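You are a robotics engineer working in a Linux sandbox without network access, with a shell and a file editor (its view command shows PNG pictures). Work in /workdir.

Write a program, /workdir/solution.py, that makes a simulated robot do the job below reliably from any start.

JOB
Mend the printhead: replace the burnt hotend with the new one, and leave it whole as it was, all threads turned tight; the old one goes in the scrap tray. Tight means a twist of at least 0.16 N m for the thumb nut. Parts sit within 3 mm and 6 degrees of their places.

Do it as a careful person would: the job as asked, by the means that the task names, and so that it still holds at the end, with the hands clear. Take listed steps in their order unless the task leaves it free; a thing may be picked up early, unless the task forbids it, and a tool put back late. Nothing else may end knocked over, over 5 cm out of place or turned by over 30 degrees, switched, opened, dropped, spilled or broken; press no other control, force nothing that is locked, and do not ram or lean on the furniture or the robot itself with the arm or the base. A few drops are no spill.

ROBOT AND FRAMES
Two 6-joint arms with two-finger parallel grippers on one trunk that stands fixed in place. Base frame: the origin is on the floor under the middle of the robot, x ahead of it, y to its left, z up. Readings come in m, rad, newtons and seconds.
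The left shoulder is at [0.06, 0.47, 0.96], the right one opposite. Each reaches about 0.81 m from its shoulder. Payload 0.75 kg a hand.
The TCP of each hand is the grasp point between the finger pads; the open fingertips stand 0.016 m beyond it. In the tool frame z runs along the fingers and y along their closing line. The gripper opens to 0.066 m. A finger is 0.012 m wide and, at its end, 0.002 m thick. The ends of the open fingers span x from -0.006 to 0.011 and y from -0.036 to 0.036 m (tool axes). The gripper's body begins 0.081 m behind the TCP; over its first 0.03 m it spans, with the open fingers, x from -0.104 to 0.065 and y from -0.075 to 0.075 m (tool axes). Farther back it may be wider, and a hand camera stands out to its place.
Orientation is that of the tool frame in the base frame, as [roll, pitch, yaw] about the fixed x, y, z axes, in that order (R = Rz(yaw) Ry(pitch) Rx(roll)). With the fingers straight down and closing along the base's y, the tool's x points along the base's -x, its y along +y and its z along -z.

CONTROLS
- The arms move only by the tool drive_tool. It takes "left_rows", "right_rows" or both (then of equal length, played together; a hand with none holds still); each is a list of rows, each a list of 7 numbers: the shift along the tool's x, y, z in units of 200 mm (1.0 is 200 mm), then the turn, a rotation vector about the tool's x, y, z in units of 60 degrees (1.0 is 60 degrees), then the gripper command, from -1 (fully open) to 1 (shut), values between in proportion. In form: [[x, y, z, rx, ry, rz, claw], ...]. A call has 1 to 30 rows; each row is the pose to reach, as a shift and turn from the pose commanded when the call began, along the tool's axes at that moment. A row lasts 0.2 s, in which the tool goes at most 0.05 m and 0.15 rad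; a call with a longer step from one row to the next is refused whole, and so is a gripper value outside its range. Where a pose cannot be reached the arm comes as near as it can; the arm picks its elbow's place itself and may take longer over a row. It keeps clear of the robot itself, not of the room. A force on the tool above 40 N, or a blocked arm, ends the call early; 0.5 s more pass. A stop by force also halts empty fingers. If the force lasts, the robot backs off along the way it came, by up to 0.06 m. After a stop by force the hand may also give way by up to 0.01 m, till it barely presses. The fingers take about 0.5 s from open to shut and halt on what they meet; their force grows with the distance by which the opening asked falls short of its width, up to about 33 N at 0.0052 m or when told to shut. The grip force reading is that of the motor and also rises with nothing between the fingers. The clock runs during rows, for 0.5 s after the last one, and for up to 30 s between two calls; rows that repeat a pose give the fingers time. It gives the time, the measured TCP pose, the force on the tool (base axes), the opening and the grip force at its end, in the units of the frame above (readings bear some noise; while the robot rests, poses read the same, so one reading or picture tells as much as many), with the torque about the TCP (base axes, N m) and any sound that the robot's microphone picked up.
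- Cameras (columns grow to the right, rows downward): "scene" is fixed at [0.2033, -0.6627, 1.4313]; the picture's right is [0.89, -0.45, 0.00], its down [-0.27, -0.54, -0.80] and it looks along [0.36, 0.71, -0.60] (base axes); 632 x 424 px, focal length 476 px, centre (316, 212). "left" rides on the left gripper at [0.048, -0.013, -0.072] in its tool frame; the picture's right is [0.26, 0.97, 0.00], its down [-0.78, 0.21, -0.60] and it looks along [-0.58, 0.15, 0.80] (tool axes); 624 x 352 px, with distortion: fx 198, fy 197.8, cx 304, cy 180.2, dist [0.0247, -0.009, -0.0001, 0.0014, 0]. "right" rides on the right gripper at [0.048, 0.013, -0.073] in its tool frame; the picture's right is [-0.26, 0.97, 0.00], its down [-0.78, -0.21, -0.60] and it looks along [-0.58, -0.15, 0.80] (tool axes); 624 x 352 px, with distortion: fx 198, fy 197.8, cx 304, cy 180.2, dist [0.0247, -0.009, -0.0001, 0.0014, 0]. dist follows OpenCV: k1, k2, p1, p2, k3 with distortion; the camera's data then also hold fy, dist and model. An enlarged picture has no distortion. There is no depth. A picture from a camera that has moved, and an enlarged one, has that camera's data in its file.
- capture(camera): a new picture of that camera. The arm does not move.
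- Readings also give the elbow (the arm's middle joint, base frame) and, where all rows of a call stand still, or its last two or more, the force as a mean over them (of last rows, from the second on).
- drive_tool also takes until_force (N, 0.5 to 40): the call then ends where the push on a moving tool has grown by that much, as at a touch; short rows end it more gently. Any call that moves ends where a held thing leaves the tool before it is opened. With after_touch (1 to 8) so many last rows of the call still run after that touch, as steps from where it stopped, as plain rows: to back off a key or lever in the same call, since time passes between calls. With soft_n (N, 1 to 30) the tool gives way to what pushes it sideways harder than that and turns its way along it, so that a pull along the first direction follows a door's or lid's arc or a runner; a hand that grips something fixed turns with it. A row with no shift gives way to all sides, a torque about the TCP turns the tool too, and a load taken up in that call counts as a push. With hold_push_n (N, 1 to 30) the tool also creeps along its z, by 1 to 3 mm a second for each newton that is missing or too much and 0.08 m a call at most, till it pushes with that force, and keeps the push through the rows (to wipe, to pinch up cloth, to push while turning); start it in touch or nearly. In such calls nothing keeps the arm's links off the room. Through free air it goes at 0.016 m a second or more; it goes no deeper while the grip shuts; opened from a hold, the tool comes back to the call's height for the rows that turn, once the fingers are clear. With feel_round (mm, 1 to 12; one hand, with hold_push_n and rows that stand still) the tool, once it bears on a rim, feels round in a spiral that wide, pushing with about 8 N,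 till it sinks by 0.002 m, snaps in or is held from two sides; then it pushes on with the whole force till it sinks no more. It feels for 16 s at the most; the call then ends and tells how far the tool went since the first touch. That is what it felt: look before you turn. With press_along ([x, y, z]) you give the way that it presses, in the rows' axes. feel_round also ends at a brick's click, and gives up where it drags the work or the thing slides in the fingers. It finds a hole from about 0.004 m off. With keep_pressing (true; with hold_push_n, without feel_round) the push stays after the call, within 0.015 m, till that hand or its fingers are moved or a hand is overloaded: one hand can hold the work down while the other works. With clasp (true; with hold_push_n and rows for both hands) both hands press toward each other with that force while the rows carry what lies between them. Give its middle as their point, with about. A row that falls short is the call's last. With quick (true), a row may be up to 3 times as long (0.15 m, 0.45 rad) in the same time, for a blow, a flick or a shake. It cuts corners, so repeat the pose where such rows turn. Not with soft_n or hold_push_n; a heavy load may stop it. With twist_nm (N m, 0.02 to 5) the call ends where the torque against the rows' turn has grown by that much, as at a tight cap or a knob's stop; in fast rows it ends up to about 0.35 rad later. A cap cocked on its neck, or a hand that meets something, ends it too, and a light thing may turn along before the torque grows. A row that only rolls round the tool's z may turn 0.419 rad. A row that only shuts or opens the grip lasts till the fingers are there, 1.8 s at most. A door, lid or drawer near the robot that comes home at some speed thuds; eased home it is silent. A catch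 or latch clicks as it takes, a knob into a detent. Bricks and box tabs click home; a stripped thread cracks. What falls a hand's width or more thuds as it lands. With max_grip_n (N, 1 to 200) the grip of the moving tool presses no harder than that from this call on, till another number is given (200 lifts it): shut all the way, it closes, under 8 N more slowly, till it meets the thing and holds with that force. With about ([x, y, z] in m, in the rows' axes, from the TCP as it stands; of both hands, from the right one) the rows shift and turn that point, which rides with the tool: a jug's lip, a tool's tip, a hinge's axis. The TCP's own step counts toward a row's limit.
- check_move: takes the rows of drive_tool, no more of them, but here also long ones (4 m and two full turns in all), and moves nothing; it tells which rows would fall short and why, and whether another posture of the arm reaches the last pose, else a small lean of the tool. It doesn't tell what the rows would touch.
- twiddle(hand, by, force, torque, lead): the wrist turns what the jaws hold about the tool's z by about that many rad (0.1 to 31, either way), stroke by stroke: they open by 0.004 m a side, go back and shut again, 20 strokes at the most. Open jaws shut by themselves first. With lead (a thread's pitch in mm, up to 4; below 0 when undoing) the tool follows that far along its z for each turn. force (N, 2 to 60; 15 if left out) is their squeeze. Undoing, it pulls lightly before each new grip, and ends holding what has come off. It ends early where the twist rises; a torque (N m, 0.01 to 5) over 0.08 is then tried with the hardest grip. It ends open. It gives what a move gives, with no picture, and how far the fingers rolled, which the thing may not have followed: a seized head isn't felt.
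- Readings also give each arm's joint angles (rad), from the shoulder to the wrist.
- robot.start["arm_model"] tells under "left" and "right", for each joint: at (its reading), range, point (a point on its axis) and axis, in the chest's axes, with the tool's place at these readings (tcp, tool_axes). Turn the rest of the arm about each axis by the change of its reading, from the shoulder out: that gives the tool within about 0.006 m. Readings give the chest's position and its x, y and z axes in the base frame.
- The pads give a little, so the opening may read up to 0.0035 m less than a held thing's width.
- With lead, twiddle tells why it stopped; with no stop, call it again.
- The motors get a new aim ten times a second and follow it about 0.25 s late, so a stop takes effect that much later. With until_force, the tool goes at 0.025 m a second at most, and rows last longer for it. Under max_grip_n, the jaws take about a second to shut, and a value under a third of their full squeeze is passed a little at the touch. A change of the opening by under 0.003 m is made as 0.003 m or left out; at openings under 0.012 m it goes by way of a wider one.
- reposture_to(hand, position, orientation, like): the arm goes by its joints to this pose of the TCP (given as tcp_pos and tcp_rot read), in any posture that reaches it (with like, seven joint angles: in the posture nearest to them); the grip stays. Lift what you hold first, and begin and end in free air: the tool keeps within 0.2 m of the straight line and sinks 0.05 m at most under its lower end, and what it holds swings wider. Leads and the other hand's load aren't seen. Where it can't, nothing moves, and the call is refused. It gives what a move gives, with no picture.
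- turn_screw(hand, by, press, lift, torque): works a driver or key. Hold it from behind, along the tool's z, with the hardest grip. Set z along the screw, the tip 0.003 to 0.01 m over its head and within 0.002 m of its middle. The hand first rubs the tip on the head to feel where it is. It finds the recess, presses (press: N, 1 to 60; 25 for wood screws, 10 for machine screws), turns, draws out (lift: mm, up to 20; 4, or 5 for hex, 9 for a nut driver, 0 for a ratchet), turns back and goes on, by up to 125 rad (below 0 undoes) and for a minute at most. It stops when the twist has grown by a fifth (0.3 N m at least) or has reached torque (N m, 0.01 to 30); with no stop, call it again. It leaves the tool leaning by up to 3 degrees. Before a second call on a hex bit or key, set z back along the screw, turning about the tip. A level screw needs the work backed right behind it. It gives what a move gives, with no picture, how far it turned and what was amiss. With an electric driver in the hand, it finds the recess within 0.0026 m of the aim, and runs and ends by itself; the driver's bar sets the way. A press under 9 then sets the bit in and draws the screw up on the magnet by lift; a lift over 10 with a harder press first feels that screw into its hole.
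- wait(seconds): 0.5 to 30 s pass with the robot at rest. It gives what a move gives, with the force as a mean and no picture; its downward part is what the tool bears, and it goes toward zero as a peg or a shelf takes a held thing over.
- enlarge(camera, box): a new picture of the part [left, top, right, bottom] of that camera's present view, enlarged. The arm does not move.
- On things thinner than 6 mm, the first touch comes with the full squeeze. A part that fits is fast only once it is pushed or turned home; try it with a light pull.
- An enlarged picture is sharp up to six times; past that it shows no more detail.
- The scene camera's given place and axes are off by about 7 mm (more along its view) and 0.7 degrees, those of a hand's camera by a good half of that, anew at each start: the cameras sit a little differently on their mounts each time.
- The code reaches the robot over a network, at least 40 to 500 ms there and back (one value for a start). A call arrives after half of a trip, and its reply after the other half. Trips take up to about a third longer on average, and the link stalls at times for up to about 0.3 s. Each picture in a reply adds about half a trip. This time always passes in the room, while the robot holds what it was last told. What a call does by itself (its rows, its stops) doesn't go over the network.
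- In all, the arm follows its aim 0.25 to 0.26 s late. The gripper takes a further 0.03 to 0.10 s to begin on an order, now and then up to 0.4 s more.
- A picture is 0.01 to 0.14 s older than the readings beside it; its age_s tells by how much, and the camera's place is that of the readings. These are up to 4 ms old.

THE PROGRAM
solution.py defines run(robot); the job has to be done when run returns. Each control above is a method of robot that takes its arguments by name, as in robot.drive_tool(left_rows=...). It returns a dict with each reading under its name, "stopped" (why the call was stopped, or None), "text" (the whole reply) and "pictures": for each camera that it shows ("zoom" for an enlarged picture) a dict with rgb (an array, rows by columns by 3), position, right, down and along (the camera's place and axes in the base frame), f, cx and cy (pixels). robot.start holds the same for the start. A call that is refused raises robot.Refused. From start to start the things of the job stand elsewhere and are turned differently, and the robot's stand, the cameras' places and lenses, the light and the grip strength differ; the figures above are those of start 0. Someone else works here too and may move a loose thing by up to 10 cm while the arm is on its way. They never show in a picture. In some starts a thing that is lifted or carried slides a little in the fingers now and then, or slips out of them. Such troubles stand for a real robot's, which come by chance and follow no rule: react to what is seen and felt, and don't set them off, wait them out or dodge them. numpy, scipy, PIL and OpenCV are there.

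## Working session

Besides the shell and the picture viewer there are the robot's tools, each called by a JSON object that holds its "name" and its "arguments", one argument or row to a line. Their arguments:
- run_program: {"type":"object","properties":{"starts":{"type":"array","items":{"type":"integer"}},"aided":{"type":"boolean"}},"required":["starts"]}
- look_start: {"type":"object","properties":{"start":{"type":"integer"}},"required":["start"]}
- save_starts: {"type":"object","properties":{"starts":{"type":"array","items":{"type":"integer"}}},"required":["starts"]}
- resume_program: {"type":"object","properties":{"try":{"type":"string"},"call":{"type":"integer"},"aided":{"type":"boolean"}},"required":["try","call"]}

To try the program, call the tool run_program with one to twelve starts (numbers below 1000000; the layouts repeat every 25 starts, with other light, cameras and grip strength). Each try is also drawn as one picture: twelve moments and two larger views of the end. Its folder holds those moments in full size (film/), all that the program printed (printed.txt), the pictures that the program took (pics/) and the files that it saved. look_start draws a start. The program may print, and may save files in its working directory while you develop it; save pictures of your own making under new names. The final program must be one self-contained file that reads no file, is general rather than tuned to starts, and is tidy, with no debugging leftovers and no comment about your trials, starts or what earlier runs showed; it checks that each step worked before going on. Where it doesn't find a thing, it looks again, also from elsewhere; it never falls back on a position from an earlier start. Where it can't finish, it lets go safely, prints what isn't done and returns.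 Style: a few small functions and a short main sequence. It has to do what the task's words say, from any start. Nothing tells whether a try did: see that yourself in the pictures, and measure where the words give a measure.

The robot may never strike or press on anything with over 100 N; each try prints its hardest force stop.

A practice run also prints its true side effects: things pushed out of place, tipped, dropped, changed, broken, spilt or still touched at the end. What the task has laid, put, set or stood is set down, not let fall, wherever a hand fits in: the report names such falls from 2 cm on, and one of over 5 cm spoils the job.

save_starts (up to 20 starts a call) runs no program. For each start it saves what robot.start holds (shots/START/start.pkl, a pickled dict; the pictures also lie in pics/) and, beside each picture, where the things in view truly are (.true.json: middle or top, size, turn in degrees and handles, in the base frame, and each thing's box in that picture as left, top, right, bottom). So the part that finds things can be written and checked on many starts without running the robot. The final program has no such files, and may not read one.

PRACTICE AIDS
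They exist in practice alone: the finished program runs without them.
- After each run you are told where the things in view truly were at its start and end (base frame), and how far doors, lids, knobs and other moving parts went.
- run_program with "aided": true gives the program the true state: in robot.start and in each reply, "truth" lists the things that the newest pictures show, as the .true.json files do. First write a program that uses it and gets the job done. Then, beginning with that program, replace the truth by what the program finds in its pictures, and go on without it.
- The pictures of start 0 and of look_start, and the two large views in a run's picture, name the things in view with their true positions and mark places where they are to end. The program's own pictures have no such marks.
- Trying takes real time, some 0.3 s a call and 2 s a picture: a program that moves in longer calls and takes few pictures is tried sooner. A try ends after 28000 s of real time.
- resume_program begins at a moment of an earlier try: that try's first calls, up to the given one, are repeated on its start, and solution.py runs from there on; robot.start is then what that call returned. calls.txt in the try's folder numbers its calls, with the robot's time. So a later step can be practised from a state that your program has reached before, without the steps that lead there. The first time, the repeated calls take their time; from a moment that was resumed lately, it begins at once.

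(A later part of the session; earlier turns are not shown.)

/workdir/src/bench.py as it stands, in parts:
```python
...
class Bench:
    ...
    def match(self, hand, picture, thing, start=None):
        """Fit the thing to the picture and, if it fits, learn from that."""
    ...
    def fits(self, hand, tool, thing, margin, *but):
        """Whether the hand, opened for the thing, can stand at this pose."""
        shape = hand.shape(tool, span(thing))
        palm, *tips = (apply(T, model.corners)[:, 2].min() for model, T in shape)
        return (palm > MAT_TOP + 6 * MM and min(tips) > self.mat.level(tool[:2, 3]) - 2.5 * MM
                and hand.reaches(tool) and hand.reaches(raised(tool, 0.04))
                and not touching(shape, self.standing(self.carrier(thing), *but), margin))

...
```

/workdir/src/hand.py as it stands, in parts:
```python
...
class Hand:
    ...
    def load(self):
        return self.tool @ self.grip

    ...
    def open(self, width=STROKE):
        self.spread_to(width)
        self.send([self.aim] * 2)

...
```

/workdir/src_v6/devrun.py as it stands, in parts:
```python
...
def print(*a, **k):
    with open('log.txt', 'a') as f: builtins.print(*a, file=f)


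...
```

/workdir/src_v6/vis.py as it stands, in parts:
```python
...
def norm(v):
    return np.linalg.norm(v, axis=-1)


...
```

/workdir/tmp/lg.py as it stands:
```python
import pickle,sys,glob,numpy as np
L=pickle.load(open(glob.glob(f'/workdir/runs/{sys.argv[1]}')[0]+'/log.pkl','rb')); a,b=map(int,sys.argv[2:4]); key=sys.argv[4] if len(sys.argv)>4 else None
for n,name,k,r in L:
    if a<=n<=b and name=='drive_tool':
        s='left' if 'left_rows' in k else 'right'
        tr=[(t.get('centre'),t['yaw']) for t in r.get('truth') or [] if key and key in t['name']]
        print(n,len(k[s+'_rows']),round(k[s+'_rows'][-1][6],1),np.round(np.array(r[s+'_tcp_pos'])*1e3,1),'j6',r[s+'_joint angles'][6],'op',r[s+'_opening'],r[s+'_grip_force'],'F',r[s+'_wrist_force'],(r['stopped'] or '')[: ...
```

```bash
cd /workdir && cat > tmp/touch.py <<'E'
import pickle,glob,numpy as np,re,sys
for d in sorted(sum((glob.glob(f'/workdir/runs/{p}_start*') for p in sys.argv[1:]),[])):
    try: L=pickle.load(open(d+'/log.pkl','rb'))
    except Exception: continue
    marks=[]
    step=''
    for l in open(d+'/log.txt'):
        if l.startswith('==='): step=l[4:].strip()
        m=re.match(r'> (\w+) call (\d+)',l)
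        if m: marks.append((int(m[2]),step+' '+m[1]))
    out=[]
    for n,name,k,r in L:
        if name=='drive_tool':
            s='left' if 'left_rows' in k else 'right'
            F=np.array(r[s+'_wrist_force']); M=np.array(r[s+'_wrist_torque'])
            if np.linalg.norm(M[:2])>0.9 or np.linalg.norm(F[:2])>12:
                out.append(f"   {n} {s} {r[s+'_tcp_pos']} F{F} M{M} {[m for c,m in marks if c<n][-1:]}")
    print(d[-12:],len(out)); print(*out[:8],sep='\n')
E
python3 tmp/touch.py 039 040 | grep -v '^$'
```

```text
/039_start11 8
   8 right [0.6546, -0.4005, 0.8891] F[16.3 -0.8  0.4] M[-0.07  0.09  0.07] []
   177 left [0.4773, 0.054, 0.7971] F[ 12.6 -11.7  -1.7] M[ 0.22  0.14 -0.01] ['7 take_off burnt hotend set_down']
   188 right [0.4796, 0.0496, 0.7909] F[ 8.3 10.4 -0.2] M[-0.2   0.13  0.02] ['8 scrap burnt hotend pick_up']
   191 right [0.4788, 0.0481, 0.7784] F[ 7.8  9.3 -1.4] M[-0.19  0.15  0.03] ['8 scrap burnt hotend pick_up']
   193 right [0.4794, 0.0468, 0.7795] F[ 9.1 12.9 -2.5] M[-0.2   0.1  -0.01] ['8 scrap burnt hotend pick_up']
   225 left [0.4883, 0.0811, 0.8049] F[ 15.4 -13.5  -2.6] M[0.12 0.18 0.01] ['9 put_on new hotend pick_up']
   226 left [0.488, 0.0814, 0.8047] F[11.5 -9.2 -1.1] M[ 0.1   0.22 -0.01] ['9 put_on new hotend pick_up']
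   528 right [0.5826, -0.3156, 0.9832] F[13.4  3.5  3.2] M[-0.12  0.2   0.02] ['15 tighten thumb nut wring']
/039_start17 35
   3 right [0.5872, -0.315, 0.9822] F[11.5  3.7  4.5] M[-0.09  0.2   0.03] []
   8 right [0.6634, -0.4011, 0.8704] F[18.8 -1.7 -0.6] M[0.08 0.15 0.07] []
   10 right [0.5923, -0.3271, 0.9859] F[17.9  4.1  4.6] M[-0.05  0.23  0.06] []
   133 left [0.5986, 0.393, 0.7782] F[-12.2   1.8  -0.4] M[ 0.   -0.25 -0.01] ['4 take_off fan set_down']
   165 left [0.624, 0.3285, 0.7945] F[-15.7   4.5  -0.6] M[-0.12 -0.26 -0.01] ['6 take_off air duct set_down']
   183 left [0.501, 0.1995, 0.831] F[-11.4   7.1   0.4] M[0.1  0.26 0.04] ['7 take_off burnt hotend set_down']
   184 left [0.4886, 0.0766, 0.7915] F[-13.9  13.9   0.2] M[-0.19 -0.17  0.04] ['7 take_off burnt hotend set_down']
   189 left [0.4895, 0.0643, 0.8023] F[ 14.8 -13.   -0.6] M[0.17 0.23 0.01] ['7 take_off burnt hotend set_down']
/039_start18 12
   10 right [0.5768, -0.3039, 0.9893] F[14.9  3.9  4.4] M[-0.13  0.18  0.  ] []
   31 left [0.5689, 0.3291, 0.8345] F[12.4 -3.2  4.6] M[ 0.01  0.37 -0.07] ['1 take_off thumb nut undo']
   172 left [0.4849, 0.0589, 0.7923] F[ 10.8 -10.9  -0.4] M[0.11 0.14 0.05] ['7 take_off burnt hotend set_down']
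   174 left [0.4852, 0.0593, 0.7835] F[ 13.1 -11.5   5. ] M[ 0.14  0.25 -0.03] ['7 take_off burnt hotend set_down']
   175 left [0.4849, 0.0593, 0.7813] F[ 10.4 -10.   -1. ] M[0.16 0.16 0.01] ['7 take_off burnt hotend set_down']
   176 left [0.4853, 0.0613, 0.8038] F[-10.   10.   -0.7] M[-0.13 -0.12  0.03] ['7 take_off burnt hotend set_down']
   182 right [0.493, 0.0519, 0.8166] F[-10.9 -11.1  -0.3] M[ 0.16 -0.19 -0.01] ['8 scrap burnt hotend pick_up']
   184 right [0.4913, 0.0499, 0.7932] F[10.6 10.7 -0.9] M[-0.24  0.17  0.05] ['8 scrap burnt hotend pick_up']
/039_start19 19
   8 right [0.6568, -0.3762, 0.9102] F[-17.   -0.6  -3.7] M[ 0.09 -0.24 -0.08] []
   81 left [0.5747, 0.4168, 0.8378] F[12.5 -1.2 -0.2] M[-0.01  0.3   0.03] ['2 take_off thumb nut undo']
   149 left [0.6041, 0.4198, 0.8152] F[-11.8   2.5  -1.3] M[-0.06 -0.22  0.01] ['6 take_off air duct pick_up']
   180 left [0.4816, 0.0659, 0.8035] F[  9.8 -11.   -0.6] M[0.15 0.2  0.03] ['7 take_off burnt hotend set_down']
   186 right [0.4759, 0.0695, 0.8166] F[-10.9 -13.8  -0.3] M[ 0.23 -0.09 -0.01] ['8 scrap burnt hotend pick_up']
   188 right [0.4739, 0.0684, 0.794] F[ -9.7 -11.5   0.3] M[ 0.15 -0.18 -0.03] ['8 scrap burnt hotend pick_up']
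   194 right [0.4736, 0.0677, 0.7826] F[11.  15.4 -1.9] M[-0.14  0.19  0.02] ['8 scrap burnt hotend pick_up']
   195 right [0.4738, 0.0683, 0.7832] F[12.  13.5 -2.4] M[-0.24  0.14  0.01] ['8 scrap burnt hotend pick_up']
/039_start20 21
   10 right [0.5777, -0.317, 0.9865] F[16.3  5.   4.6] M[-0.11  0.21 -0.05] []
   189 left [0.4773, 0.0657, 0.79] F[-10.   10.7  -1.1] M[-0.16 -0.13  0.01] ['7 take_off burnt hotend set_down']
   191 left [0.4776, 0.0647, 0.7826] F[-9.5  8.7  0.2] M[-0.16 -0.09 -0.01] ['7 take_off burnt hotend set_down']
   201 right [0.476, 0.0516, 0.7966] F[ -8.7 -12.4   0.1] M[ 0.17 -0.13 -0.03] ['8 scrap burnt hotend pick_up']
   204 right [0.4747, 0.0485, 0.7864] F[ 9.7 12.4 -0.9] M[-0.12  0.16  0.02] ['8 scrap burnt hotend pick_up']
   224 left [0.644, 0.052, 0.802] F[-12.6  10.4   1.1] M[-0.12 -0.13 -0.01] ['9 put_on new hotend pick_up']
   228 left [0.6441, 0.0532, 0.7747] F[-12.3   8.    1.3] M[-0.15 -0.13 -0.03] ['9 put_on new hotend pick_up']
   243 left [0.4807, 0.0853, 0.8074] F[ 16.4 -14.1  -2.2] M[ 0.13  0.19 -0.05] ['9 put_on new hotend pick_up']
/039_start21 51
   10 right [0.5857, -0.3255, 0.9921] F[-13.4  -3.5  -5.8] M[ 0.   -0.26  0.  ] []
   16 left [0.6027, 0.2923, 0.9255] F[-14.3   4.1  -4.5] M[-0.02 -0.27  0.05] []
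   21 left [0.5142, 0.1206, 0.974] F[10.6 -8.9  4.5] M[0.2  0.17 0.01] []
   24 left [0.601, 0.2638, 0.866] F[12.8 -3.7  1.2] M[ 0.02  0.28 -0.01] ['1 take_off thumb nut pick_up']
   33 left [0.5999, 0.2648, 0.8359] F[11.4 -4.6  0. ] M[0.11 0.19 0.02] ['1 take_off thumb nut undo']
   39 left [0.5992, 0.2642, 0.838] F[-11.8   4.5  -1.7] M[-0.08 -0.24  0.02] ['1 take_off thumb nut undo']
   40 left [0.5993, 0.2639, 0.8388] F[-14.    5.7  -0.7] M[-0.08 -0.25 -0.03] ['1 take_off thumb nut undo']
   43 left [0.5999, 0.2648, 0.8368] F[14.2 -4.3  0.6] M[0.   0.25 0.01] ['1 take_off thumb nut undo']
/039_start22 63
   3 right [0.587, -0.3143, 0.9817] F[-14.   -3.9  -5.8] M[ 0.04 -0.27 -0.03] []
   8 right [0.6428, -0.3862, 0.8929] F[-14.6   0.3  -2.7] M[ 0.06 -0.24 -0.1 ] []
   10 right [0.5823, -0.3289, 0.9897] F[12.   3.8  4.6] M[-0.13  0.24 -0.02] []
   38 left [0.5904, 0.3613, 0.834] F[14.9 -2.7  0.3] M[ 0.11  0.17 -0.07] ['1 take_off thumb nut undo']
   42 left [0.5893, 0.3617, 0.8335] F[13.6 -3.3 -0.6] M[0.06 0.22 0.04] ['1 take_off thumb nut undo']
   43 left [0.5904, 0.3609, 0.8342] F[13.2 -1.8 -0.9] M[ 0.02  0.2  -0.02] ['1 take_off thumb nut undo']
   122 left [0.6135, 0.3987, 0.8263] F[-12.    2.5  -2.8] M[ 0.   -0.2  -0.05] ['3 take_off fan guard pick_up']
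   134 left [0.6126, 0.3952, 0.847] F[-12.4   1.6  -2.1] M[-0.14 -0.24  0.02] ['4 take_off fan pick_up']
/039_start23 23
   8 right [0.6494, -0.3808, 0.8855] F[16.   0.6 -0.6] M[0.04 0.01 0.01] []
   32 left [0.5879, 0.4291, 0.8351] F[12.1 -0.3  3.7] M[ 0.02  0.36 -0.04] ['1 take_off thumb nut undo']
   111 left [0.5065, 0.5429, 0.7583] F[-9.  -8.7  2.6] M[ 1.01 -0.49  0.08] ['3 take_off fan guard set_down']
   164 left [0.6162, 0.5452, 0.7968] F[-6.8 -8.5  2.1] M[ 1.32 -0.65 -0.02] ['6 take_off air duct set_down']
   166 left [0.62, 0.5463, 0.7788] F[ 9.3 -7.6  3.4] M[ 1.57 -0.22 -0.12] ['6 take_off air duct set_down']
   167 left [0.6188, 0.5463, 0.7781] F[-4.6 -7.6  0.2] M[ 1.12 -0.41 -0.14] ['6 take_off air duct set_down']
   183 left [0.4769, 0.0604, 0.7916] F[-9.   9.6 -0.8] M[-0.19 -0.12  0.  ] ['7 take_off burnt hotend set_down']
   185 left [0.48, 0.0566, 0.785] F[ 9.7 -9.3  5.6] M[-0.04 -0.04 -0.08] ['7 take_off burnt hotend set_down']
/039_start24 13
   10 right [0.5891, -0.3308, 0.9867] F[16.3  3.8  5.8] M[-0.08  0.24 -0.02] []
   176 left [0.4751, 0.0361, 0.788] F[-9.7  9.  -0.6] M[-0.15 -0.13  0.01] ['7 take_off burnt hotend set_down']
   178 left [0.4768, 0.034, 0.7835] F[ 13.2 -12.2   5.5] M[ 0.28  0.18 -0.01] ['7 take_off burnt hotend set_down']
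   179 left [0.4768, 0.0337, 0.7878] F[-13.3  12.8   1.5] M[-0.09 -0.19  0.01] ['7 take_off burnt hotend set_down']
   180 left [0.4759, 0.035, 0.808] F[  9.6 -11.4  -0.5] M[0.04 0.19 0.03] ['7 take_off burnt hotend set_down']
   186 right [0.4768, 0.0414, 0.8084] F[ 9.8 11.7  0.5] M[-0.13  0.14 -0.06] ['8 scrap burnt hotend pick_up']
   191 right [0.477, 0.0378, 0.7829] F[-10.5 -10.2   0. ] M[ 0.17 -0.2   0.  ] ['8 scrap burnt hotend pick_up']
   196 right [0.4765, 0.0363, 0.7799] F[11.3 11.8  0.3] M[-0.19  0.19  0.02] ['8 scrap burnt hotend pick_up']
s/039_start8 28
   31 left [0.6016, 0.3649, 0.8334] F[11.8 -2.7 -0.5] M[-0.01  0.24  0.04] ['1 take_off thumb nut pick_up']
   45 left [0.6014, 0.3653, 0.8349] F[13.  -2.   0.3] M[0.02 0.25 0.02] ['1 take_off thumb nut undo']
   61 left [0.6007, 0.3654, 0.8356] F[12.5 -2.8 -0.8] M[0.01 0.24 0.06] ['1 take_off thumb nut undo']
   131 left [0.5909, 0.3913, 0.8502] F[12.1 -1.1  0. ] M[0.01 0.24 0.  ] ['3 take_off fan guard pick_up']
   208 left [0.4735, 0.0591, 0.7818] F[-10.2  10.5  -0.3] M[-0.17 -0.18  0.03] ['7 take_off burnt hotend set_down']
   217 right [0.4711, 0.0467, 0.7866] F[ 9.3  9.5 -1.9] M[-0.13  0.19  0.01] ['8 scrap burnt hotend pick_up']
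   222 right [0.4695, 0.0465, 0.7785] F[ 9.5 12.  -1.8] M[-0.17  0.14  0.02] ['8 scrap burnt hotend pick_up']
   225 right [0.473, 0.0459, 0.789] F[ 9.8 10.4 -3.2] M[-0.19  0.11  0.01] ['8 scrap burnt hotend pick_up']
/040_start25 13
   8 right [0.6658, -0.393, 0.8924] F[13.2  0.1  0.8] M[0.08 0.19 0.1 ] []
   10 right [0.5946, -0.3128, 0.9895] F[11.8  3.8  3.1] M[-0.12  0.23 -0.04] []
   159 left [0.4803, 0.5353, 0.7815] F[ -0.8 -13.2   5.9] M[ 2.51 -0.13  0.11] ['5 take_off clamp plate set_down']
   161 left [0.4821, 0.5346, 0.7604] F[  3.  -17.    8.6] M[ 3.11 -0.04  0.24] ['5 take_off clamp plate set_down']
   162 left [0.4819, 0.5345, 0.7603] F[  7.  -15.5   6.6] M[3.17 0.24 0.12] ['5 take_off clamp plate set_down']
   208 right [0.4916, 0.0627, 0.7984] F[ -7.9 -10.    0.8] M[ 0.16 -0.17  0.01] ['8 scrap burnt hotend pick_up']
   212 right [0.4908, 0.0618, 0.7854] F[ 8.7 12.  -1.4] M[-0.25  0.13  0.04] ['8 scrap burnt hotend pick_up']
   220 right [0.6543, -0.3058, 0.8225] F[-12.8  -4.9  -0.8] M[ 0.07 -0.22  0.13] ['8 scrap burnt hotend set_down']
/040_start26 15
   3 right [0.5911, -0.3159, 0.9738] F[18.9  5.9  4.4] M[-0.12  0.18  0.  ] []
   191 left [0.4901, 0.0545, 0.7826] F[ 13.1 -13.4   4.1] M[ 0.27  0.09 -0.03] ['7 take_off burnt hotend set_down']
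   199 right [0.4875, 0.0608, 0.8122] F[ 7.8 10.9 -0.7] M[-0.16  0.06  0.01] ['8 scrap burnt hotend pick_up']
   201 right [0.4857, 0.0588, 0.798] F[ -9.5 -10.9  -1.2] M[ 0.14 -0.11 -0.01] ['8 scrap burnt hotend pick_up']
   203 right [0.4885, 0.0591, 0.8038] F[-11.7 -15.8  -0.2] M[ 0.18 -0.1  -0.03] ['8 scrap burnt hotend pick_up']
   207 right [0.4872, 0.0587, 0.7871] F[ 7.5 11.1  0.2] M[-0.16  0.16  0.01] ['8 scrap burnt hotend pick_up']
   209 right [0.486, 0.0543, 0.779] F[10.7 12.3 -1.5] M[-0.2   0.16  0.01] ['8 scrap burnt hotend pick_up']
   211 right [0.4872, 0.0557, 0.7801] F[11.7 14.3 -1.7] M[-0.18  0.16 -0.01] ['8 scrap burnt hotend pick_up']
/040_start27 16
   10 right [0.5885, -0.3251, 0.9997] F[-13.9  -3.2  -4. ] M[-0.03 -0.21 -0.04] []
   112 left [0.5304, 0.5355, 0.7909] F[  2.6 -14.    6.3] M[2.82 0.   0.14] ['3 take_off fan guard set_down']
   114 left [0.5308, 0.5345, 0.7721] F[ -1.6 -15.2   5.1] M[ 2.36 -0.19  0.16] ['3 take_off fan guard set_down']
   193 left [0.4941, 0.072, 0.7804] F[-11.2  11.   -0.8] M[-0.07 -0.21  0.02] ['7 take_off burnt hotend set_down']
   205 right [0.4919, 0.0645, 0.794] F[ -9.1 -11.3   0.6] M[ 0.18 -0.12 -0.04] ['8 scrap burnt hotend pick_up']
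   206 right [0.4913, 0.0626, 0.7888] F[ 8.4  9.1 -2. ] M[ 0.06  0.03 -0.02] ['8 scrap burnt hotend pick_up']
   209 right [0.4904, 0.0628, 0.7786] F[10.2 11.3 -1.6] M[-0.18  0.11  0.03] ['8 scrap burnt hotend pick_up']
   210 right [0.4892, 0.0611, 0.7761] F[11.1 13.9 -2.2] M[-0.2   0.13 -0.01] ['8 scrap burnt hotend pick_up']
/040_start28 27
   3 right [0.5872, -0.3148, 0.984] F[-13.5  -3.4  -5.6] M[ 0.   -0.22 -0.03] []
   8 right [0.65, -0.3632, 0.9035] F[-14.   -1.3  -2.3] M[ 0.11 -0.23 -0.05] []
   24 left [0.4395, 0.1193, 0.9782] F[ 9.  -8.8  4. ] M[0.19 0.13 0.04] []
   135 left [0.5844, 0.381, 0.7827] F[12.3 -2.1 -1.3] M[ 0.01  0.22 -0.02] ['3 take_off fan guard set_down']
   206 left [0.4665, 0.0481, 0.7921] F[-12.7  13.7   0.1] M[-0.11 -0.18 -0.06] ['7 take_off burnt hotend set_down']
   218 right [0.4639, 0.0484, 0.7938] F[ -7.8 -11.1  -0.5] M[ 0.19 -0.07 -0.01] ['8 scrap burnt hotend pick_up']
   221 right [0.4648, 0.048, 0.7909] F[10.1 12.4 -1.4] M[-0.14  0.19 -0.03] ['8 scrap burnt hotend pick_up']
   224 right [0.4658, 0.0484, 0.7854] F[ -8.  -10.5  -0.7] M[ 0.24 -0.03  0.02] ['8 scrap burnt hotend pick_up']
/040_start29 11
   25 left [0.5116, 0.132, 0.9733] F[ 9.3 -7.8  3.6] M[ 0.05  0.26 -0.05] []
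   149 left [0.5832, 0.254, 0.759] F[11.8 -6.   5.1] M[ 0.11  0.48 -0.01] ['5 take_off clamp plate set_down']
   194 right [0.4828, 0.0563, 0.7891] F[ 8.4 10.4 -1.1] M[-0.13  0.14  0.01] ['8 scrap burnt hotend pick_up']
   209 right [0.6121, -0.3576, 0.958] F[13.7  2.6  3.3] M[-0.05  0.22  0.01] ['8 scrap burnt hotend set_down']
   211 right [0.5748, -0.3192, 0.9892] F[12.3  2.1  4.2] M[-0.13  0.16  0.  ] ['8 scrap burnt hotend set_down']
   225 left [0.6426, 0.0556, 0.7848] F[11.9 -9.3 -3.2] M[0.13 0.19 0.08] ['9 put_on new hotend pick_up']
   253 left [0.4599, 0.2934, 0.7965] F[ 0.2 -1.6 10.9] M[0.82 0.89 0.09] ['9 put_on new hotend sight']
   283 left [0.5827, 0.2534, 0.7839] F[-12.1   4.6  -0.5] M[-0.08 -0.19 -0.02] ['11 put_on clamp plate pick_up']
/040_start30 23
   6 right [0.6315, -0.3075, 0.9181] F[-15.5  -4.8  -3.8] M[ 0.   -0.19  0.01] []
   8 right [0.6642, -0.3983, 0.8813] F[18.  -1.9 -1.2] M[0.12 0.17 0.08] []
   10 right [0.5869, -0.3061, 0.9828] F[17.5  4.8  4.1] M[-0.09  0.18  0.01] []
   30 left [0.5842, 0.2709, 0.8456] F[11.2 -5.3  1.2] M[0.06 0.24 0.05] ['1 take_off thumb nut pick_up']
   37 left [0.5838, 0.2699, 0.8365] F[-15.3   6.7  -0.2] M[-0.13 -0.16 -0.01] ['1 take_off thumb nut undo']
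   181 left [0.4954, 0.0744, 0.7833] F[-10.9  10.1  -0.6] M[-0.16 -0.19  0.01] ['7 take_off burnt hotend set_down']
   182 left [0.4959, 0.0739, 0.7845] F[-10.5   9.2   0. ] M[-0.22 -0.1   0.  ] ['7 take_off burnt hotend set_down']
   189 right [0.497, 0.0626, 0.821] F[-10.7 -11.6  -0.1] M[ 0.14 -0.05 -0.05] ['8 scrap burnt hotend pick_up']
/040_start31 15
   3 right [0.5869, -0.3127, 0.9857] F[12.   2.8  4.1] M[-0.14  0.19 -0.01] []
   103 left [0.6045, 0.3294, 0.7798] F[11.9 -3.3 -2.5] M[ 0.11  0.21 -0.01] ['3 take_off fan guard set_down']
   178 left [0.4865, 0.0379, 0.7846] F[ 11.8 -12.4   5.5] M[ 0.29  0.22 -0.02] ['7 take_off burnt hotend set_down']
   179 left [0.4874, 0.037, 0.7901] F[-12.   12.9   1.2] M[-0.19 -0.13  0.06] ['7 take_off burnt hotend set_down']
   180 left [0.4858, 0.0404, 0.8019] F[ 16.4 -14.9  -2.9] M[ 0.09  0.19 -0.02] ['7 take_off burnt hotend set_down']
   192 right [0.488, 0.0379, 0.7917] F[ 9.8 10.7 -2.6] M[-0.11  0.16  0.01] ['8 scrap burnt hotend pick_up']
   199 right [0.4884, 0.0372, 0.7916] F[ 9.6 10.6 -3.6] M[-0.21  0.14  0.02] ['8 scrap burnt hotend pick_up']
   205 right [0.6494, -0.3495, 0.7927] F[14.4  0.1  0.8] M[-0.16  0.06  0.02] ['8 scrap burnt hotend set_down']
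/040_start32 27
   31 left [0.5951, 0.29, 0.8503] F[-13.    4.4  -1.7] M[-0.15 -0.2  -0.02] ['1 take_off thumb nut pick_up']
   45 left [0.5946, 0.2901, 0.8364] F[11.4 -4.6  1.1] M[0.1  0.19 0.01] ['1 take_off thumb nut undo']
   98 left [0.5698, 0.3422, 0.8424] F[12.2 -4.1 -0.7] M[0.04 0.26 0.02] ['2 take_off thumb nut undo']
   191 left [0.4919, 0.0673, 0.7864] F[ 13.7 -12.9  -2.1] M[0.13 0.26 0.  ] ['7 take_off burnt hotend set_down']
   194 left [0.4922, 0.063, 0.7831] F[ 11.3 -11.   -1.8] M[0.21 0.19 0.01] ['7 take_off burnt hotend set_down']
   201 right [0.4947, 0.073, 0.8128] F[-7.6 -9.8 -0.5] M[ 0.22 -0.11 -0.02] ['8 scrap burnt hotend pick_up']
   206 right [0.4875, 0.0665, 0.7874] F[ -8.6 -11.4   1.3] M[ 0.17 -0.11 -0.01] ['8 scrap burnt hotend pick_up']
   209 right [0.4866, 0.0635, 0.7885] F[ 8.7 11.3 -1.6] M[-0.25  0.09  0.  ] ['8 scrap burnt hotend pick_up']
/040_start33 21
   27 left [0.6036, 0.3627, 0.8673] F[-11.8   2.7  -2.3] M[ 0.03 -0.23 -0.02] ['1 take_off thumb nut pick_up']
   48 left [0.6011, 0.364, 0.8372] F[12.4 -3.1 -0.1] M[0.04 0.24 0.01] ['1 take_off thumb nut undo']
   188 left [0.475, 0.0592, 0.7881] F[-9.  10.4 -1. ] M[-0.22 -0.15  0.01] ['7 take_off burnt hotend set_down']
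   200 right [0.4736, 0.0476, 0.7936] F[-8.9 -9.9 -1.3] M[ 0.15 -0.13  0.  ] ['8 scrap burnt hotend pick_up']
   202 right [0.4738, 0.0451, 0.7852] F[11.4 12.7 -2.9] M[-0.15  0.14  0.05] ['8 scrap burnt hotend pick_up']
   203 right [0.4733, 0.0448, 0.7853] F[ 8.9 10.  -2.6] M[-0.21  0.11  0.01] ['8 scrap burnt hotend pick_up']
   208 right [0.4749, 0.046, 0.7815] F[ 7.4 10.8 -0.6] M[0.02 0.06 0.03] ['8 scrap burnt hotend pick_up']
   213 right [0.4738, 0.0445, 0.7825] F[9.8 9.6 0.5] M[-0.21  0.13  0.  ] ['8 scrap burnt hotend pick_up']
/040_start34 17
   10 right [0.6025, -0.3222, 0.9881] F[14.7  5.1  4.9] M[-0.12  0.22 -0.01] []
   21 left [0.4459, 0.1154, 0.9392] F[ 9.6 -8.1  2.6] M[0.07 0.17 0.01] []
   32 left [0.5116, 0.1242, 0.9756] F[-9.9  8.4 -4.2] M[-0.21 -0.19  0.04] []
   196 left [0.5862, 0.2246, 0.7903] F[16.7 -7.9 -1.6] M[ 0.1   0.22 -0.01] ['4 take_off fan set_down']
   231 left [0.6198, 0.3577, 0.8068] F[17.8 -2.7 -0.9] M[ 0.08  0.26 -0.02] ['6 take_off air duct set_down']
   262 right [0.4811, 0.0582, 0.7841] F[ 7.4  9.5 -0.9] M[-0.18  0.08 -0.03] ['8 scrap burnt hotend pick_up']
   264 right [0.4805, 0.0562, 0.7854] F[10.8 13.6 -3. ] M[-0.21  0.15  0.  ] ['8 scrap burnt hotend pick_up']
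   265 right [0.4817, 0.0568, 0.7985] F[10.9 12.9 -0.9] M[-0.16  0.15  0.  ] ['8 scrap burnt hotend pick_up']
/040_start35 15
   10 right [0.5903, -0.3219, 0.9936] F[-14.4  -4.9  -7. ] M[ 0.06 -0.27 -0.01] []
   162 left [0.6369, 0.3213, 0.7761] F[13.2 -3.3  4.4] M[-0.06  0.43 -0.01] ['6 take_off air duct set_down']
   164 left [0.6371, 0.3207, 0.8037] F[14.3 -4.2 -2. ] M[0.08 0.19 0.  ] ['6 take_off air duct set_down']
   184 left [0.481, 0.0662, 0.8019] F[ 11.  -10.3  -0.7] M[0.12 0.16 0.03] ['7 take_off burnt hotend set_down']
   192 right [0.4755, 0.0595, 0.7942] F[ 8.2 11.3 -0.9] M[-0.13  0.12  0.01] ['8 scrap burnt hotend pick_up']
   194 right [0.4755, 0.0589, 0.7886] F[ -8.9 -12.9  -0.3] M[ 0.26 -0.13 -0.04] ['8 scrap burnt hotend pick_up']
   202 right [0.6451, -0.3336, 0.8164] F[-15.4  -6.4   0.7] M[ 0.07 -0.23  0.13] ['8 scrap burnt hotend set_down']
   204 right [0.6449, -0.3354, 0.7911] F[-12.8  -5.7  -0.6] M[ 0.08 -0.23  0.12] ['8 scrap burnt hotend set_down']
/040_start36 9
   3 right [0.5884, -0.317, 0.9822] F[11.4  3.8  3.7] M[-0.11  0.17 -0.02] []
   190 right [0.4788, 0.0465, 0.7812] F[ 8.5  9.7 -1.9] M[-0.16  0.19 -0.03] ['8 scrap burnt hotend pick_up']
   200 right [0.6435, -0.3284, 0.8116] F[11.8  4.5 -0.7] M[-0.03  0.21 -0.1 ] ['8 scrap burnt hotend set_down']
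   213 left [0.6421, 0.0493, 0.7817] F[ 11.7 -11.1  -1.1] M[0.07 0.22 0.07] ['9 put_on new hotend pick_up']
   220 left [0.4986, 0.0886, 0.7998] F[11.6 -6.1 -2.2] M[ 0.06  0.13 -0.16] ['9 put_on new hotend set_down']
   222 left [0.4875, 0.0821, 0.8042] F[ 15.8 -13.9  -3.6] M[ 0.12  0.27 -0.02] ['9 put_on new hotend pick_up']
   223 left [0.4867, 0.0811, 0.8039] F[ 8.5 -9.2 -1.3] M[0.13 0.   0.  ] ['9 put_on new hotend pick_up']
   227 left [0.4883, 0.0811, 0.7843] F[-9.5  9.2 -0.4] M[-0.17 -0.17  0.  ] ['9 put_on new hotend pick_up']
```

```bash
cd /workdir && grep -n "=== 3" -A45 runs/040_start34/log.txt | cut -c1-200 | head -70; cat tmp/st.py; cat tmp/mock.py
```

```text
58:=== 3 take_off fan guard
59-> pick_up call 130 t=359.8 left fan guard
60-  match 132 stand 0.93 [-0.1  -0.04  0.34] [ 0.02 -0.01 -0.07] f=355
61-  match 134 stand 0.96 [ 0.03 -0.02 -0.25] [ 0.02 -0.02  0.  ] f=326
62-> recover call 138 t=374.6 left
63-> recover call 140 t=378.8 right
64-Trying again: the fingers did not close on the fan guard.
65-> pick_up call 142 t=381.4 left fan guard
66-  match 144 stand 0.93 [ 0.05 -0.15  0.28] [-0.02  0.    0.03] f=355
67-  match 146 stand 0.96 [-0.27  0.31 -0.25] [ 0.05  0.02 -0.01] f=333
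68-> recover call 150 t=394.5 left
69-> recover call 152 t=398.6 right
70-Trying again: the fingers did not close on the fan guard.
71-> pick_up call 154 t=401.2 left fan guard
72-  match 156 stand 0.94 [ 0.14 -0.1  -0.  ] [-0.02 -0.01  0.01] f=355
73-  match 158 stand 0.96 [0.06 0.16 0.1 ] [ 0.03 -0.02 -0.01] f=329
74-> recover call 161 t=412.9 left
75-> recover call 163 t=417.1 right
76-Trying again: the fingers did not close on the fan guard.
77-> pick_up call 165 t=419.7 left fan guard
78-  match 167 stand 0.95 [ 0.1  -0.   -0.21] [ 0.11  0.07 -0.06] f=355
79-  match 169 stand 0.96 [-0.33 -0.25 -0.12] [ 0.07  0.04 -0.03] f=329
80-  match 175 stand 0.92 [0.51 0.31 0.08] [-0.02 -0.05 -0.04] f=353
81-  load 176 fan guard 0.99 [-0.26 -0.91 -0.58] [ 0.03  0.4  -0.19] open 0.0531
82-> set_down call 176 t=435.6 left
83-  load 178 fan guard 0.99 [-0.03 -0.01  0.03] [ 0.02 -0.08 -0.  ] open 0.0531
84-  match 182 fan guard 0.98 [ 0.38  0.02 -0.58] [-0.01  0.03 -0.08] f=473
85-    fan guard at [557.52 425.52 743.99] -127.5 | true ([0.56, 0.424, 0.744], -128.0, 0)
86-== checkpoint 4 call 182 time 447.7 cpu 62 03:19:26
87-=== 4 take_off fan
88-> pick_up call 182 t=447.7 left fan
89-  match 184 stand 0.94 [-0.1  -0.72  0.13] [-0.05  0.05 -0.03] f=346
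90-  match 186 stand 0.92 [-0.17  0.03  0.17] [-0.    0.03  0.01] f=312
91-  match 190 stand 0.93 [ 0.75 -0.43  0.11] [-0.03 -0.06 -0.25] f=358
92-  load 191 fan 0.96 [-0.05 -0.88 -0.3 ] [-0.09  0.08 -0.2 ] open 0.0491
93-> set_down call 191 t=462.1 left
94-  load 193 fan 0.98 [ 0.03 -0.06 -0.06] [0.17 0.06 0.03] open 0.0491
95-  match 197 fan 0.99 [ 0.17 -0.35 -0.58] [-0.01  0.01  0.02] f=479
96-    fan at [586.02 223.84 747.5 ] -127.6 | true ([0.587, 0.222, 0.747], -128.0, 0)
97-== checkpoint 5 call 197 time 475.3 cpu 63 03:19:51
98-=== 5 take_off clamp plate
99-> pick_up call 197 t=475.3 left clamp plate
100-  match 199 stand 0.96 [ 0.39 -0.3   0.47] [-0.01 -0.04 -0.03] f=331
101-  match 201 stand 0.93 [-0.45  0.25  0.03] [ 0.03  0.05 -0.02] f=289
102-  match 209 stand 0.92 [0.35 0.19 0.22] [-0.02 -0.05  0.  ] f=349
103-  load 210 clamp plate 0.99 [ 0.34 -0.93 -0.01] [ 0.17 -0.19 -0.1 ] open 0.0531
"load a dev state offline"
from sf import *
def state(run,k):
    class Up(pickle.Unpickler):
        def persistent_load(s,k): return None if k=='spy' else S.FINGERS[int(k[1:])] if k in('F1','F-1') else getattr(S,k)
    n,(b,_)=Up(open(rundir(run)+f'/state_{k}.pkl','rb')).load(); return b
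"kinematic mock: perfect arms, truth instead of pictures"
import sys,pickle,json,glob,time
sys.path.insert(0,'/workdir/tmp')
from sf import S
globals().update({k:v for k,v in S.__dict__.items() if not k.startswith('__')})
def layout(n):
    out={}
    for f in glob.glob(f'/workdir/shots/{n}/pics/*.true.json'):
        j=json.load(open(f)); j=j['things'] if isinstance(j,dict) and 'things' in j else j
        for t in j: out[t['name']]=t
    return out
class Mock:
    Refused=KeyboardInterrupt
    def __init__(s,n):
        s.start=pickle.load(open(f'/workdir/shots/{n}/start.pkl','rb')); s.r=dict(s.start,text='',stopped=None); s.t=0; s.calls=0; s.hands={}; s.width=0;s.log=[]
    def drive_tool(s,left_rows=None,right_rows=None,**k):
        side='left' if left_rows else 'right'; rows=left_rows or right_rows; h=s.hands[side]
        assert len(rows)<=30
        q=h.aim.copy(); T=h.chain.forward(q)[0]
        ja=np.zeros(7); ja[h.chain.index]=q
        s.r=dict(s.r); s.r[side+'_tcp_pos']=T[:3,3]; s.r[side+'_tcp_rot']=Rotation.from_matrix(T[:3,:3]).as_euler('xyz'); s.r[side+'_joint angles']=ja
        s.r[side+'_opening']=max(s.width,(1-rows[-1][6])/2*0.066); s.t+=0.7+0.2*len(rows); s.calls+=1; s.r['time']=s.t
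        return s.r
Hand.SAG=np.zeros(6); Hand.PLAY=np.zeros(6)+1e-6
def setup(n):
    global t
    m=Mock(n); b=Bench(m); m.hands=dict(left=b.left,right=b.right)
    t=layout(n)
    return m,b,t
Bench.look=lambda *a:None
Hand.check_load=lambda *a:True
Hand.grips=lambda *a:True
Hand.calibrate=lambda *a:True
Bench.inspect=lambda s,h,pic,p,near,cov:near

Hand.dip=lambda s,T,p,d:s.move(raised(T,-4*MM)) or 0.004
def _p(s,f): s.snapped=True
Hand.press=_p
S.wring=lambda *a:True
S.do_up=lambda *a:None
def find(s,hand,thing,first=0):
    if thing not in s.belief.value:
        g=t[{'stand':'print head stand'}.get(thing.name,thing.name)]
        if thing is s.stand: s.note(thing,planar(*g['centre'][:2],BENCH,g['yaw']*DEG)@pose((-.01,0,0)),1,1)
        elif thing is s.tray: s.note(thing,planar(*g.get('centre',g.get('top'))[:2],MAT_TOP,g['yaw']*DEG),1,1)
        else: s.note(thing,planar(*g['centre'][:2],MAT_TOP,(g['yaw']-180)*DEG)@pose((.007,0,0)),1,1)
    s.face(hand,np.r_[s.belief[thing][:2,3],BENCH],.32)
    thing.known=True
Bench.find=find
_pu=S.pick_up
def pu(b,h,th,grip):
    if th.model is HOTEND and th.on_stand is None:
        z=grip[:3,2];note.append(f"{(b.where(th)[:2,3]*100).round()} {h.side[0]} tilt {np.arccos(-z[2])/DEG:.0f} az {(np.arctan2(-grip[0,1],grip[1,1])/DEG+180)%360:.0f}")
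    _pu(b,h,th,grip)
S.pick_up=pu
if __name__=='__main__':
  for n in map(int,sys.argv[1:]) if sys.argv[1:] else range(25):
    m,b,t=setup(n); t0=time.time();note=[]
    if any(k not in t for k in('print head stand','print head board','new hotend','scrap tray')): print(n,'no truth'); continue
    g=t['print head board'];b.mat.rim=(apply(planar(*g['centre'],g['yaw']*DEG),outline(540,300,1,0,n=2)*MM)[:,:2]/MM).astype(np.float32)
    try:
        for step,*a in plan(b):
            step(b,*a)
            if step is take_off: note.append(tuple((b.where(a[0])[:2,3]*100).round().astype(int).tolist()))
        print(n,np.round(b.where(b.stand)[:2,3],2),*note,round(m.t),m.calls,round(time.time()-t0,1))
    except Trouble as e: print(n,np.round(b.where(b.stand)[:2,3],2),*note,'TROUBLE',e,step.__name__,[x.name for x in a])
```

```bash
cd /workdir && python3 tmp/lg.py 040_start34 128 176 guard; sed -n 1,58p runs/040_start34/log.txt | cut -c1-170
```

```text
128 2 -0.1 [474.7 429.2 766.3] j6 1.021 op 0.0359 0.1 F [-1.6, 0.1, -1.9]  ([0.514, 0.305, 0.811], -128.0)
129 6 -0.1 [476.  427.6 796.4] j6 1.018 op 0.0359 0.1 F [3.0, -0.5, -0.7]  ([0.514, 0.305, 0.811], -128.0)
131 10 -1.0 [516.8 307.3 856.9] j6 1.265 op 0.0659 0.0 F [-6.1, 2.7, -1.9]  ([0.514, 0.305, 0.811], -128.0)
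133 6 -1.0 [516.5 305.8 842.1] j6 1.26 op 0.0659 0.0 F [-1.8, 0.6, -1.3]  ([0.514, 0.305, 0.811], -128.0)
135 6 -1.0 [516.4 307.2 832.3] j6 1.26 op 0.0659 0.1 F [-7.6, 3.4, -1.5]  ([0.514, 0.305, 0.811], -128.0)
136 5 -1.0 [517.5 307.  831.9] j6 1.264 op 0.0659 0.1 F [-1.5, 0.6, -1.1]  ([0.514, 0.305, 0.811], -128.0)
137 5 -1.0 [515.8 306.7 831.5] j6 1.262 op 0.0659 0.0 F [3.4, -1.7, -0.6]  ([0.514, 0.305, 0.811], -128.0)
138 2 1.0 [515.3 307.6 832.1] j6 1.265 op 0.0 24.5 F [-0.4, 1.0, -0.7]  ([0.514, 0.305, 0.811], -128.0)
139 8 1.0 [515.  308.  886.3] j6 1.265 op 0.0 24.5 F [4.1, -1.4, -0.2]  ([0.514, 0.305, 0.811], -128.0)
140 2 -1.0 [514.8 308.1 886.6] j6 1.262 op 0.0659 0.1 F [-3.5, 0.1, -2.6]  ([0.514, 0.305, 0.811], -128.0)
141 2 -1.0 [ 601.6 -321.5  993.5] j6 0.003 op 0.0659 0.1 F [0.3, 1.5, 1.5]  ([0.514, 0.305, 0.811], -128.0)
142 2 -1.0 [ 601.6 -321.5  993.5] j6 0.003 op 0.0659 0.1 F [0.6, -0.2, 0.2]  ([0.514, 0.305, 0.811], -128.0)
143 5 -1.0 [517.7 306.6 858.1] j6 1.26 op 0.0659 0.0 F [-1.0, 0.3, -2.3]  ([0.514, 0.305, 0.811], -128.0)
145 6 -1.0 [517.1 307.2 842.9] j6 1.26 op 0.0659 0.1 F [-2.5, 1.1, -0.6]  ([0.514, 0.305, 0.811], -128.0)
147 6 -1.0 [516.4 305.8 830.9] j6 1.255 op 0.0659 0.2 F [0.3, -0.6, -0.4]  ([0.514, 0.305, 0.811], -128.0)
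148 5 -1.0 [516.7 307.7 831.5] j6 1.251 op 0.0659 0.0 F [2.2, -0.4, -0.3]  ([0.514, 0.305, 0.811], -128.0)
149 5 -1.0 [517.1 306.7 831.7] j6 1.265 op 0.0659 0.0 F [-2.6, 0.5, -0.9]  ([0.514, 0.305, 0.811], -128.0)
150 2 1.0 [517.2 306.5 831.9] j6 1.26 op 0.0 25.7 F [-2.8, 1.7, -1.0]  ([0.514, 0.305, 0.811], -128.0)
151 8 1.0 [515.5 307.4 886.2] j6 1.262 op 0.0 25.4 F [4.1, -1.1, 0.4]  ([0.514, 0.305, 0.811], -128.0)
152 2 -1.0 [514.6 307.5 886.6] j6 1.264 op 0.0657 0.1 F [-2.6, 0.4, -1.5]  ([0.514, 0.305, 0.811], -128.0)
153 2 -1.0 [ 601.6 -321.5  993.5] j6 0.003 op 0.0659 0.0 F [-0.2, -0.2, 0.2]  ([0.514, 0.305, 0.811], -128.0)
154 2 -1.0 [ 601.6 -321.5  993.5] j6 0.003 op 0.0659 0.0 F [0.1, -0.4, 0.2]  ([0.514, 0.305, 0.811], -128.0)
155 5 -1.0 [515.2 307.3 857.2] j6 1.257 op 0.0657 0.1 F [1.0, -0.5, -0.2]  ([0.514, 0.305, 0.811], -128.0)
157 6 -1.0 [517.9 306.6 841.5] j6 1.255 op 0.0657 0.0 F [5.6, -2.6, 1.0]  ([0.514, 0.305, 0.811], -128.0)
159 6 -1.0 [516.9 305.5 832.6] j6 1.255 op 0.0657 0.1 F [-1.2, 0.6, -0.6]  ([0.514, 0.305, 0.811], -128.0)
160 5 -1.0 [516.3 306.9 831.1] j6 1.253 op 0.0657 0.2 F [-2.8, 0.9, -1.8]  ([0.514, 0.305, 0.811], -128.0)
161 2 1.0 [516.5 306.8 831.5] j6 1.253 op 0.0 26.2 F [2.8, 0.3, 0.3]  ([0.515, 0.305, 0.811], -127.0)
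162 8 1.0 [515.6 306.5 885.5] j6 1.25 op 0.0 25.6 F [6.1, -3.2, 0.8]  ([0.515, 0.305, 0.811], -127.0)
163 2 -1.0 [515.7 306.7 885.6] j6 1.25 op 0.0657 0.0 F [5.2, -2.4, 0.0]  ([0.515, 0.305, 0.811], -127.0)
164 2 -1.0 [ 601.6 -321.5  993.5] j6 0.003 op 0.0659 0.1 F [0.5, 0.1, -0.8]  ([0.515, 0.305, 0.811], -127.0)
165 2 -1.0 [ 601.6 -321.5  993.5] j6 0.003 op 0.0659 0.0 F [0.3, 0.0, -1.1]  ([0.515, 0.305, 0.811], -127.0)
166 5 -1.0 [516.7 306.7 859.3] j6 1.258 op 0.0657 0.1 F [-0.4, 0.6, -1.2]  ([0.515, 0.305, 0.811], -127.0)
168 6 -1.0 [517.4 307.1 840.7] j6 1.258 op 0.0657 0.1 F [-2.6, 2.5, -1.1]  ([0.515, 0.305, 0.811], -127.0)
170 6 -1.0 [516.4 306.5 830. ] j6 1.264 op 0.0657 0.2 F [2.2, 0.1, -0.5]  ([0.515, 0.305, 0.811], -127.0)
171 5 -1.0 [517.7 305.8 831.1] j6 1.267 op 0.0657 0.1 F [7.4, -1.2, -0.2]  ([0.515, 0.305, 0.811], -127.0)
172 5 -1.0 [516.4 305.7 829.9] j6 1.264 op 0.0657 0.0 F [3.0, 0.0, -1.1]  ([0.515, 0.305, 0.811], -127.0)
173 2 1.0 [516.3 306.6 830.3] j6 1.264 op 0.0531 33.2 F [-3.1, 2.2, 0.5]  ([0.515, 0.305, 0.812], -128.0)
174 8 1.0 [515.5 306.1 855.6] j6 1.262 op 0.0531 32.6 F [2.8, -2.0, -1.8]  ([0.514, 0.305, 0.837], -128.0)
=== 0 get_ready
  survey 4 scrap tray [array([ 678., -320.,  766.])]
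  match 5 scrap tray 0.94 [ 0.19 -0.19  4.3 ] [-2.44 -4.41  0.09] f=586
  recognise 5 scrap tray [ 678. -320.  766.] True 0 [(None, None), ([0.661, -0.314, 0.763], 0)]
  match 7 scrap tray 0.82 [ 2.41 -4.9   2.19] [ 0.67  0.43 -0.63] f=406
  match 9 scrap tray 0.94 [5.08 1.65 7.69] [0.77 1.16 0.53] f=425
  survey 24 stand [array([458., 254., 796.]), array([484., 238., 796.])]
  recognise 25 stand [458. 254. 796.] False False [([0.507, 0.298, 0.782], 0)]
  recognise 26 stand [484. 238. 796.] False False [([0.507, 0.298, 0.782], 0)]
  survey 28 stand [array([463., 253., 796.])]
  recognise 29 stand [463. 253. 796.] False False [([0.507, 0.298, 0.782], 0)]
  survey 31 stand []
  survey 33 stand []
  survey 35 stand [array([459., 272., 796.]), array([481., 256., 796.]), array([ 608., -244.,  804.]), array([ 682., -305.,  804.])]
  recognise 36 stand [459. 272. 796.] False False [([0.507, 0.298, 0.782], 0)]
  recognise 37 stand [481. 256. 796.] False False [([0.507, 0.298, 0.782], 0)]
  recognise 38 stand [ 608. -244.  804.] False False [([0.507, 0.298, 0.782], 0)]
  recognise 39 stand [ 682. -305.  804.] False False [([0.507, 0.298, 0.782], 0)]
  survey 41 stand []
  survey 43 stand [array([501., 243., 796.]), array([478., 261., 796.])]
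  recognise 44 stand [478. 261. 796.] False False [([0.507, 0.298, 0.782], 0)]
  recognise 45 stand [501. 243. 796.] False False [([0.507, 0.298, 0.782], 0)]
  survey 47 stand []
  survey 49 stand [array([457., 261., 796.]), array([478., 246., 796.])]
  match 50 stand 0.96 [-0.04 -0.07  3.74] [-1.38  0.67  0.01] f=333
  recognise 50 stand [457. 261. 796.] True 0 [([0.507, 0.298, 0.782], 0)]
  match 52 stand 0.95 [-0.05 14.79  4.12] [0.1  0.09 0.16] f=436
  match 54 stand 0.98 [1.48 0.08 0.17] [ 0.22  0.25 -0.08] f=439
  survey 57 new hotend [array([ 388., -148.,  756.]), array([669.,  65., 764.]), array([ 710., -257.,  764.]), array([459.,  67., 764.]), array([680., 161., 756.]), array
  recognise 58 new hotend [459.  67. 764.] False False [([0.664, 0.068, 0.76], 90)]
  match 59 new hotend 0.89 [ 0.32 -0.18  0.94] [-0.06 -0.07 -0.03] f=903
  recognise 59 new hotend [661.  75. 764.] True 0 [([0.664, 0.068, 0.76], 90)]
== checkpoint 1 call 59 time 153.9 cpu 57 03:12:50
=== 1 take_off thumb nut
> pick_up call 59 t=153.9 left thumb nut
  match 61 stand 0.96 [-1.37  0.37 -0.05] [ 0.05  0.06 -0.09] f=308
  match 63 stand 0.96 [-0.42 -0.03 -0.3 ] [-0.02  0.01 -0.03] f=283
> undo call 66 t=174.6 left thumb nut
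  match 85 stand 0.98 [ 1.37 -0.49  0.26] [-0.    0.07 -0.6 ] f=346
  load 86 thumb nut 0.99 [-0.25 -0.44  0.62] [-0.21  0.25  0.  ] open 0.0223
> set_down call 86 t=241.7 left
  load 88 thumb nut 1.00 [-0.18 -0.12  0.5 ] [-0.1   0.75  0.01] open 0.0223
  match 92 thumb nut 1.00 [ 0.01 -0.15  0.16] [-0.01 -0.02 -0.06] f=894
    thumb nut at [432.4  401.24 746.5 ] -127.4 | true ([0.434, 0.4, 0.746], -137.0, 0)
== checkpoint 2 call 92 time 256.2 cpu 58 03:15:08
=== 2 take_off thumb nut
> pick_up call 92 t=256.2 left thumb nut
  match 94 stand 0.98 [ 0.05 -0.32  0.37] [-0.05  0.02  0.06] f=399
  match 96 stand 0.94 [-0.46 -0.02 -0.1 ] [0.   0.11 0.02] f=378
> undo call 97 t=265.1 left thumb nut
  match 123 stand 0.95 [0.61 0.07 0.3 ] [-0.01 -0.06 -0.04] f=388
  load 124 thumb nut 0.98 [-0.34 -0.32  0.68] [-0.16  0.18  0.01] open 0.0221
> set_down call 124 t=346.1 left
  load 126 thumb nut 1.00 [-0.31 -0.18  0.49] [-0.09  0.44 -0.01] open 0.0221
  match 130 thumb nut 0.99 [ 0.69 -0.06 -0.18] [-0.   -0.   -0.05] f=904
    thumb nut at [472.5  430.92 746.5 ] -127.4 | true ([0.474, 0.429, 0.746], -151.0, 0)
== checkpoint 3 call 130 time 359.8 cpu 60 03:18:18
=== 3 take_off fan guard
```

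```bash
cd /workdir/tmp && cat ms.py; python3 - <<'E'
import pickle,glob
for d in sorted(glob.glob('/workdir/runs/0[34][09]_start*')):
    try: F=pickle.load(open(d+'/fits.pkl','rb'))
    except Exception: continue
    print(d[-12:],[(f['call'],round(f['match'],2)) for f in F if f['group'][0][0] in('F1','F-1')])
E
```

```text
"ms.py cols run:call ... [-p]"
from sf import *
ims=[]
for a in sys.argv[2:]:
    if a.startswith('-'): continue
    run,cs=a.split(':'); F=fits(run)
    for c in map(int,cs.split(',')):
        fs=[f for f in F if f['call']==c]; last={}
        for f in fs:
            k=f['group'][0][0]
            if k not in last or f['match']>=last[k]['match']: last[k]=f
        pic=picof(run,fs[0])
        im=overlay(pic,[] if '-p' in sys.argv else [(unpack(f)[0],f['T'],unpack(f)[1]) for f in last.values()])
        cv2.putText(im,f'{run[4:]} {c} '+' '.join(f"{k}:{f['match']:.2f}" for k,f in last.items()),(4,16),0,0.55,(255,0,0),2);ims.append(im)
mont(ims,'/workdir/tmp/a.png',int(sys.argv[1]))
s/030_start6 []
/039_start11 [(2, 1.0), (12, 0.99)]
/039_start17 [(2, 1.0), (12, 1.0)]
/039_start18 [(2, 0.99), (12, 1.0)]
/039_start19 [(2, 1.0), (12, 0.97)]
/039_start20 [(2, 1.0), (12, 1.0)]
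/039_start21 [(2, 0.99), (12, 1.0)]
/039_start22 [(2, 1.0), (12, 0.99)]
/039_start23 [(2, 1.0), (12, 1.0)]
/039_start24 [(2, 1.0), (12, 1.0)]
s/039_start8 [(2, 0.99), (12, 1.0)]
/040_start25 [(2, 1.0), (12, 1.0)]
/040_start26 [(2, 1.0), (12, 0.99)]
/040_start27 [(2, 1.0), (12, 1.0)]
/040_start28 [(2, 1.0), (12, 1.0)]
/040_start29 [(2, 1.0), (12, 0.99)]
/040_start30 [(2, 1.0), (12, 1.0)]
/040_start31 [(2, 1.0), (12, 1.0)]
/040_start32 [(2, 1.0), (14, 1.0)]
/040_start33 [(2, 0.68), (4, 1.0), (14, 1.0)]
/040_start34 [(2, 1.0), (12, 0.44), (14, 0.5), (16, 0.58), (18, 0.43), (20, 0.44), (22, 0.46)]
/040_start35 [(2, 1.0), (12, 1.0)]
/040_start36 [(2, 1.0), (12, 1.0)]
```

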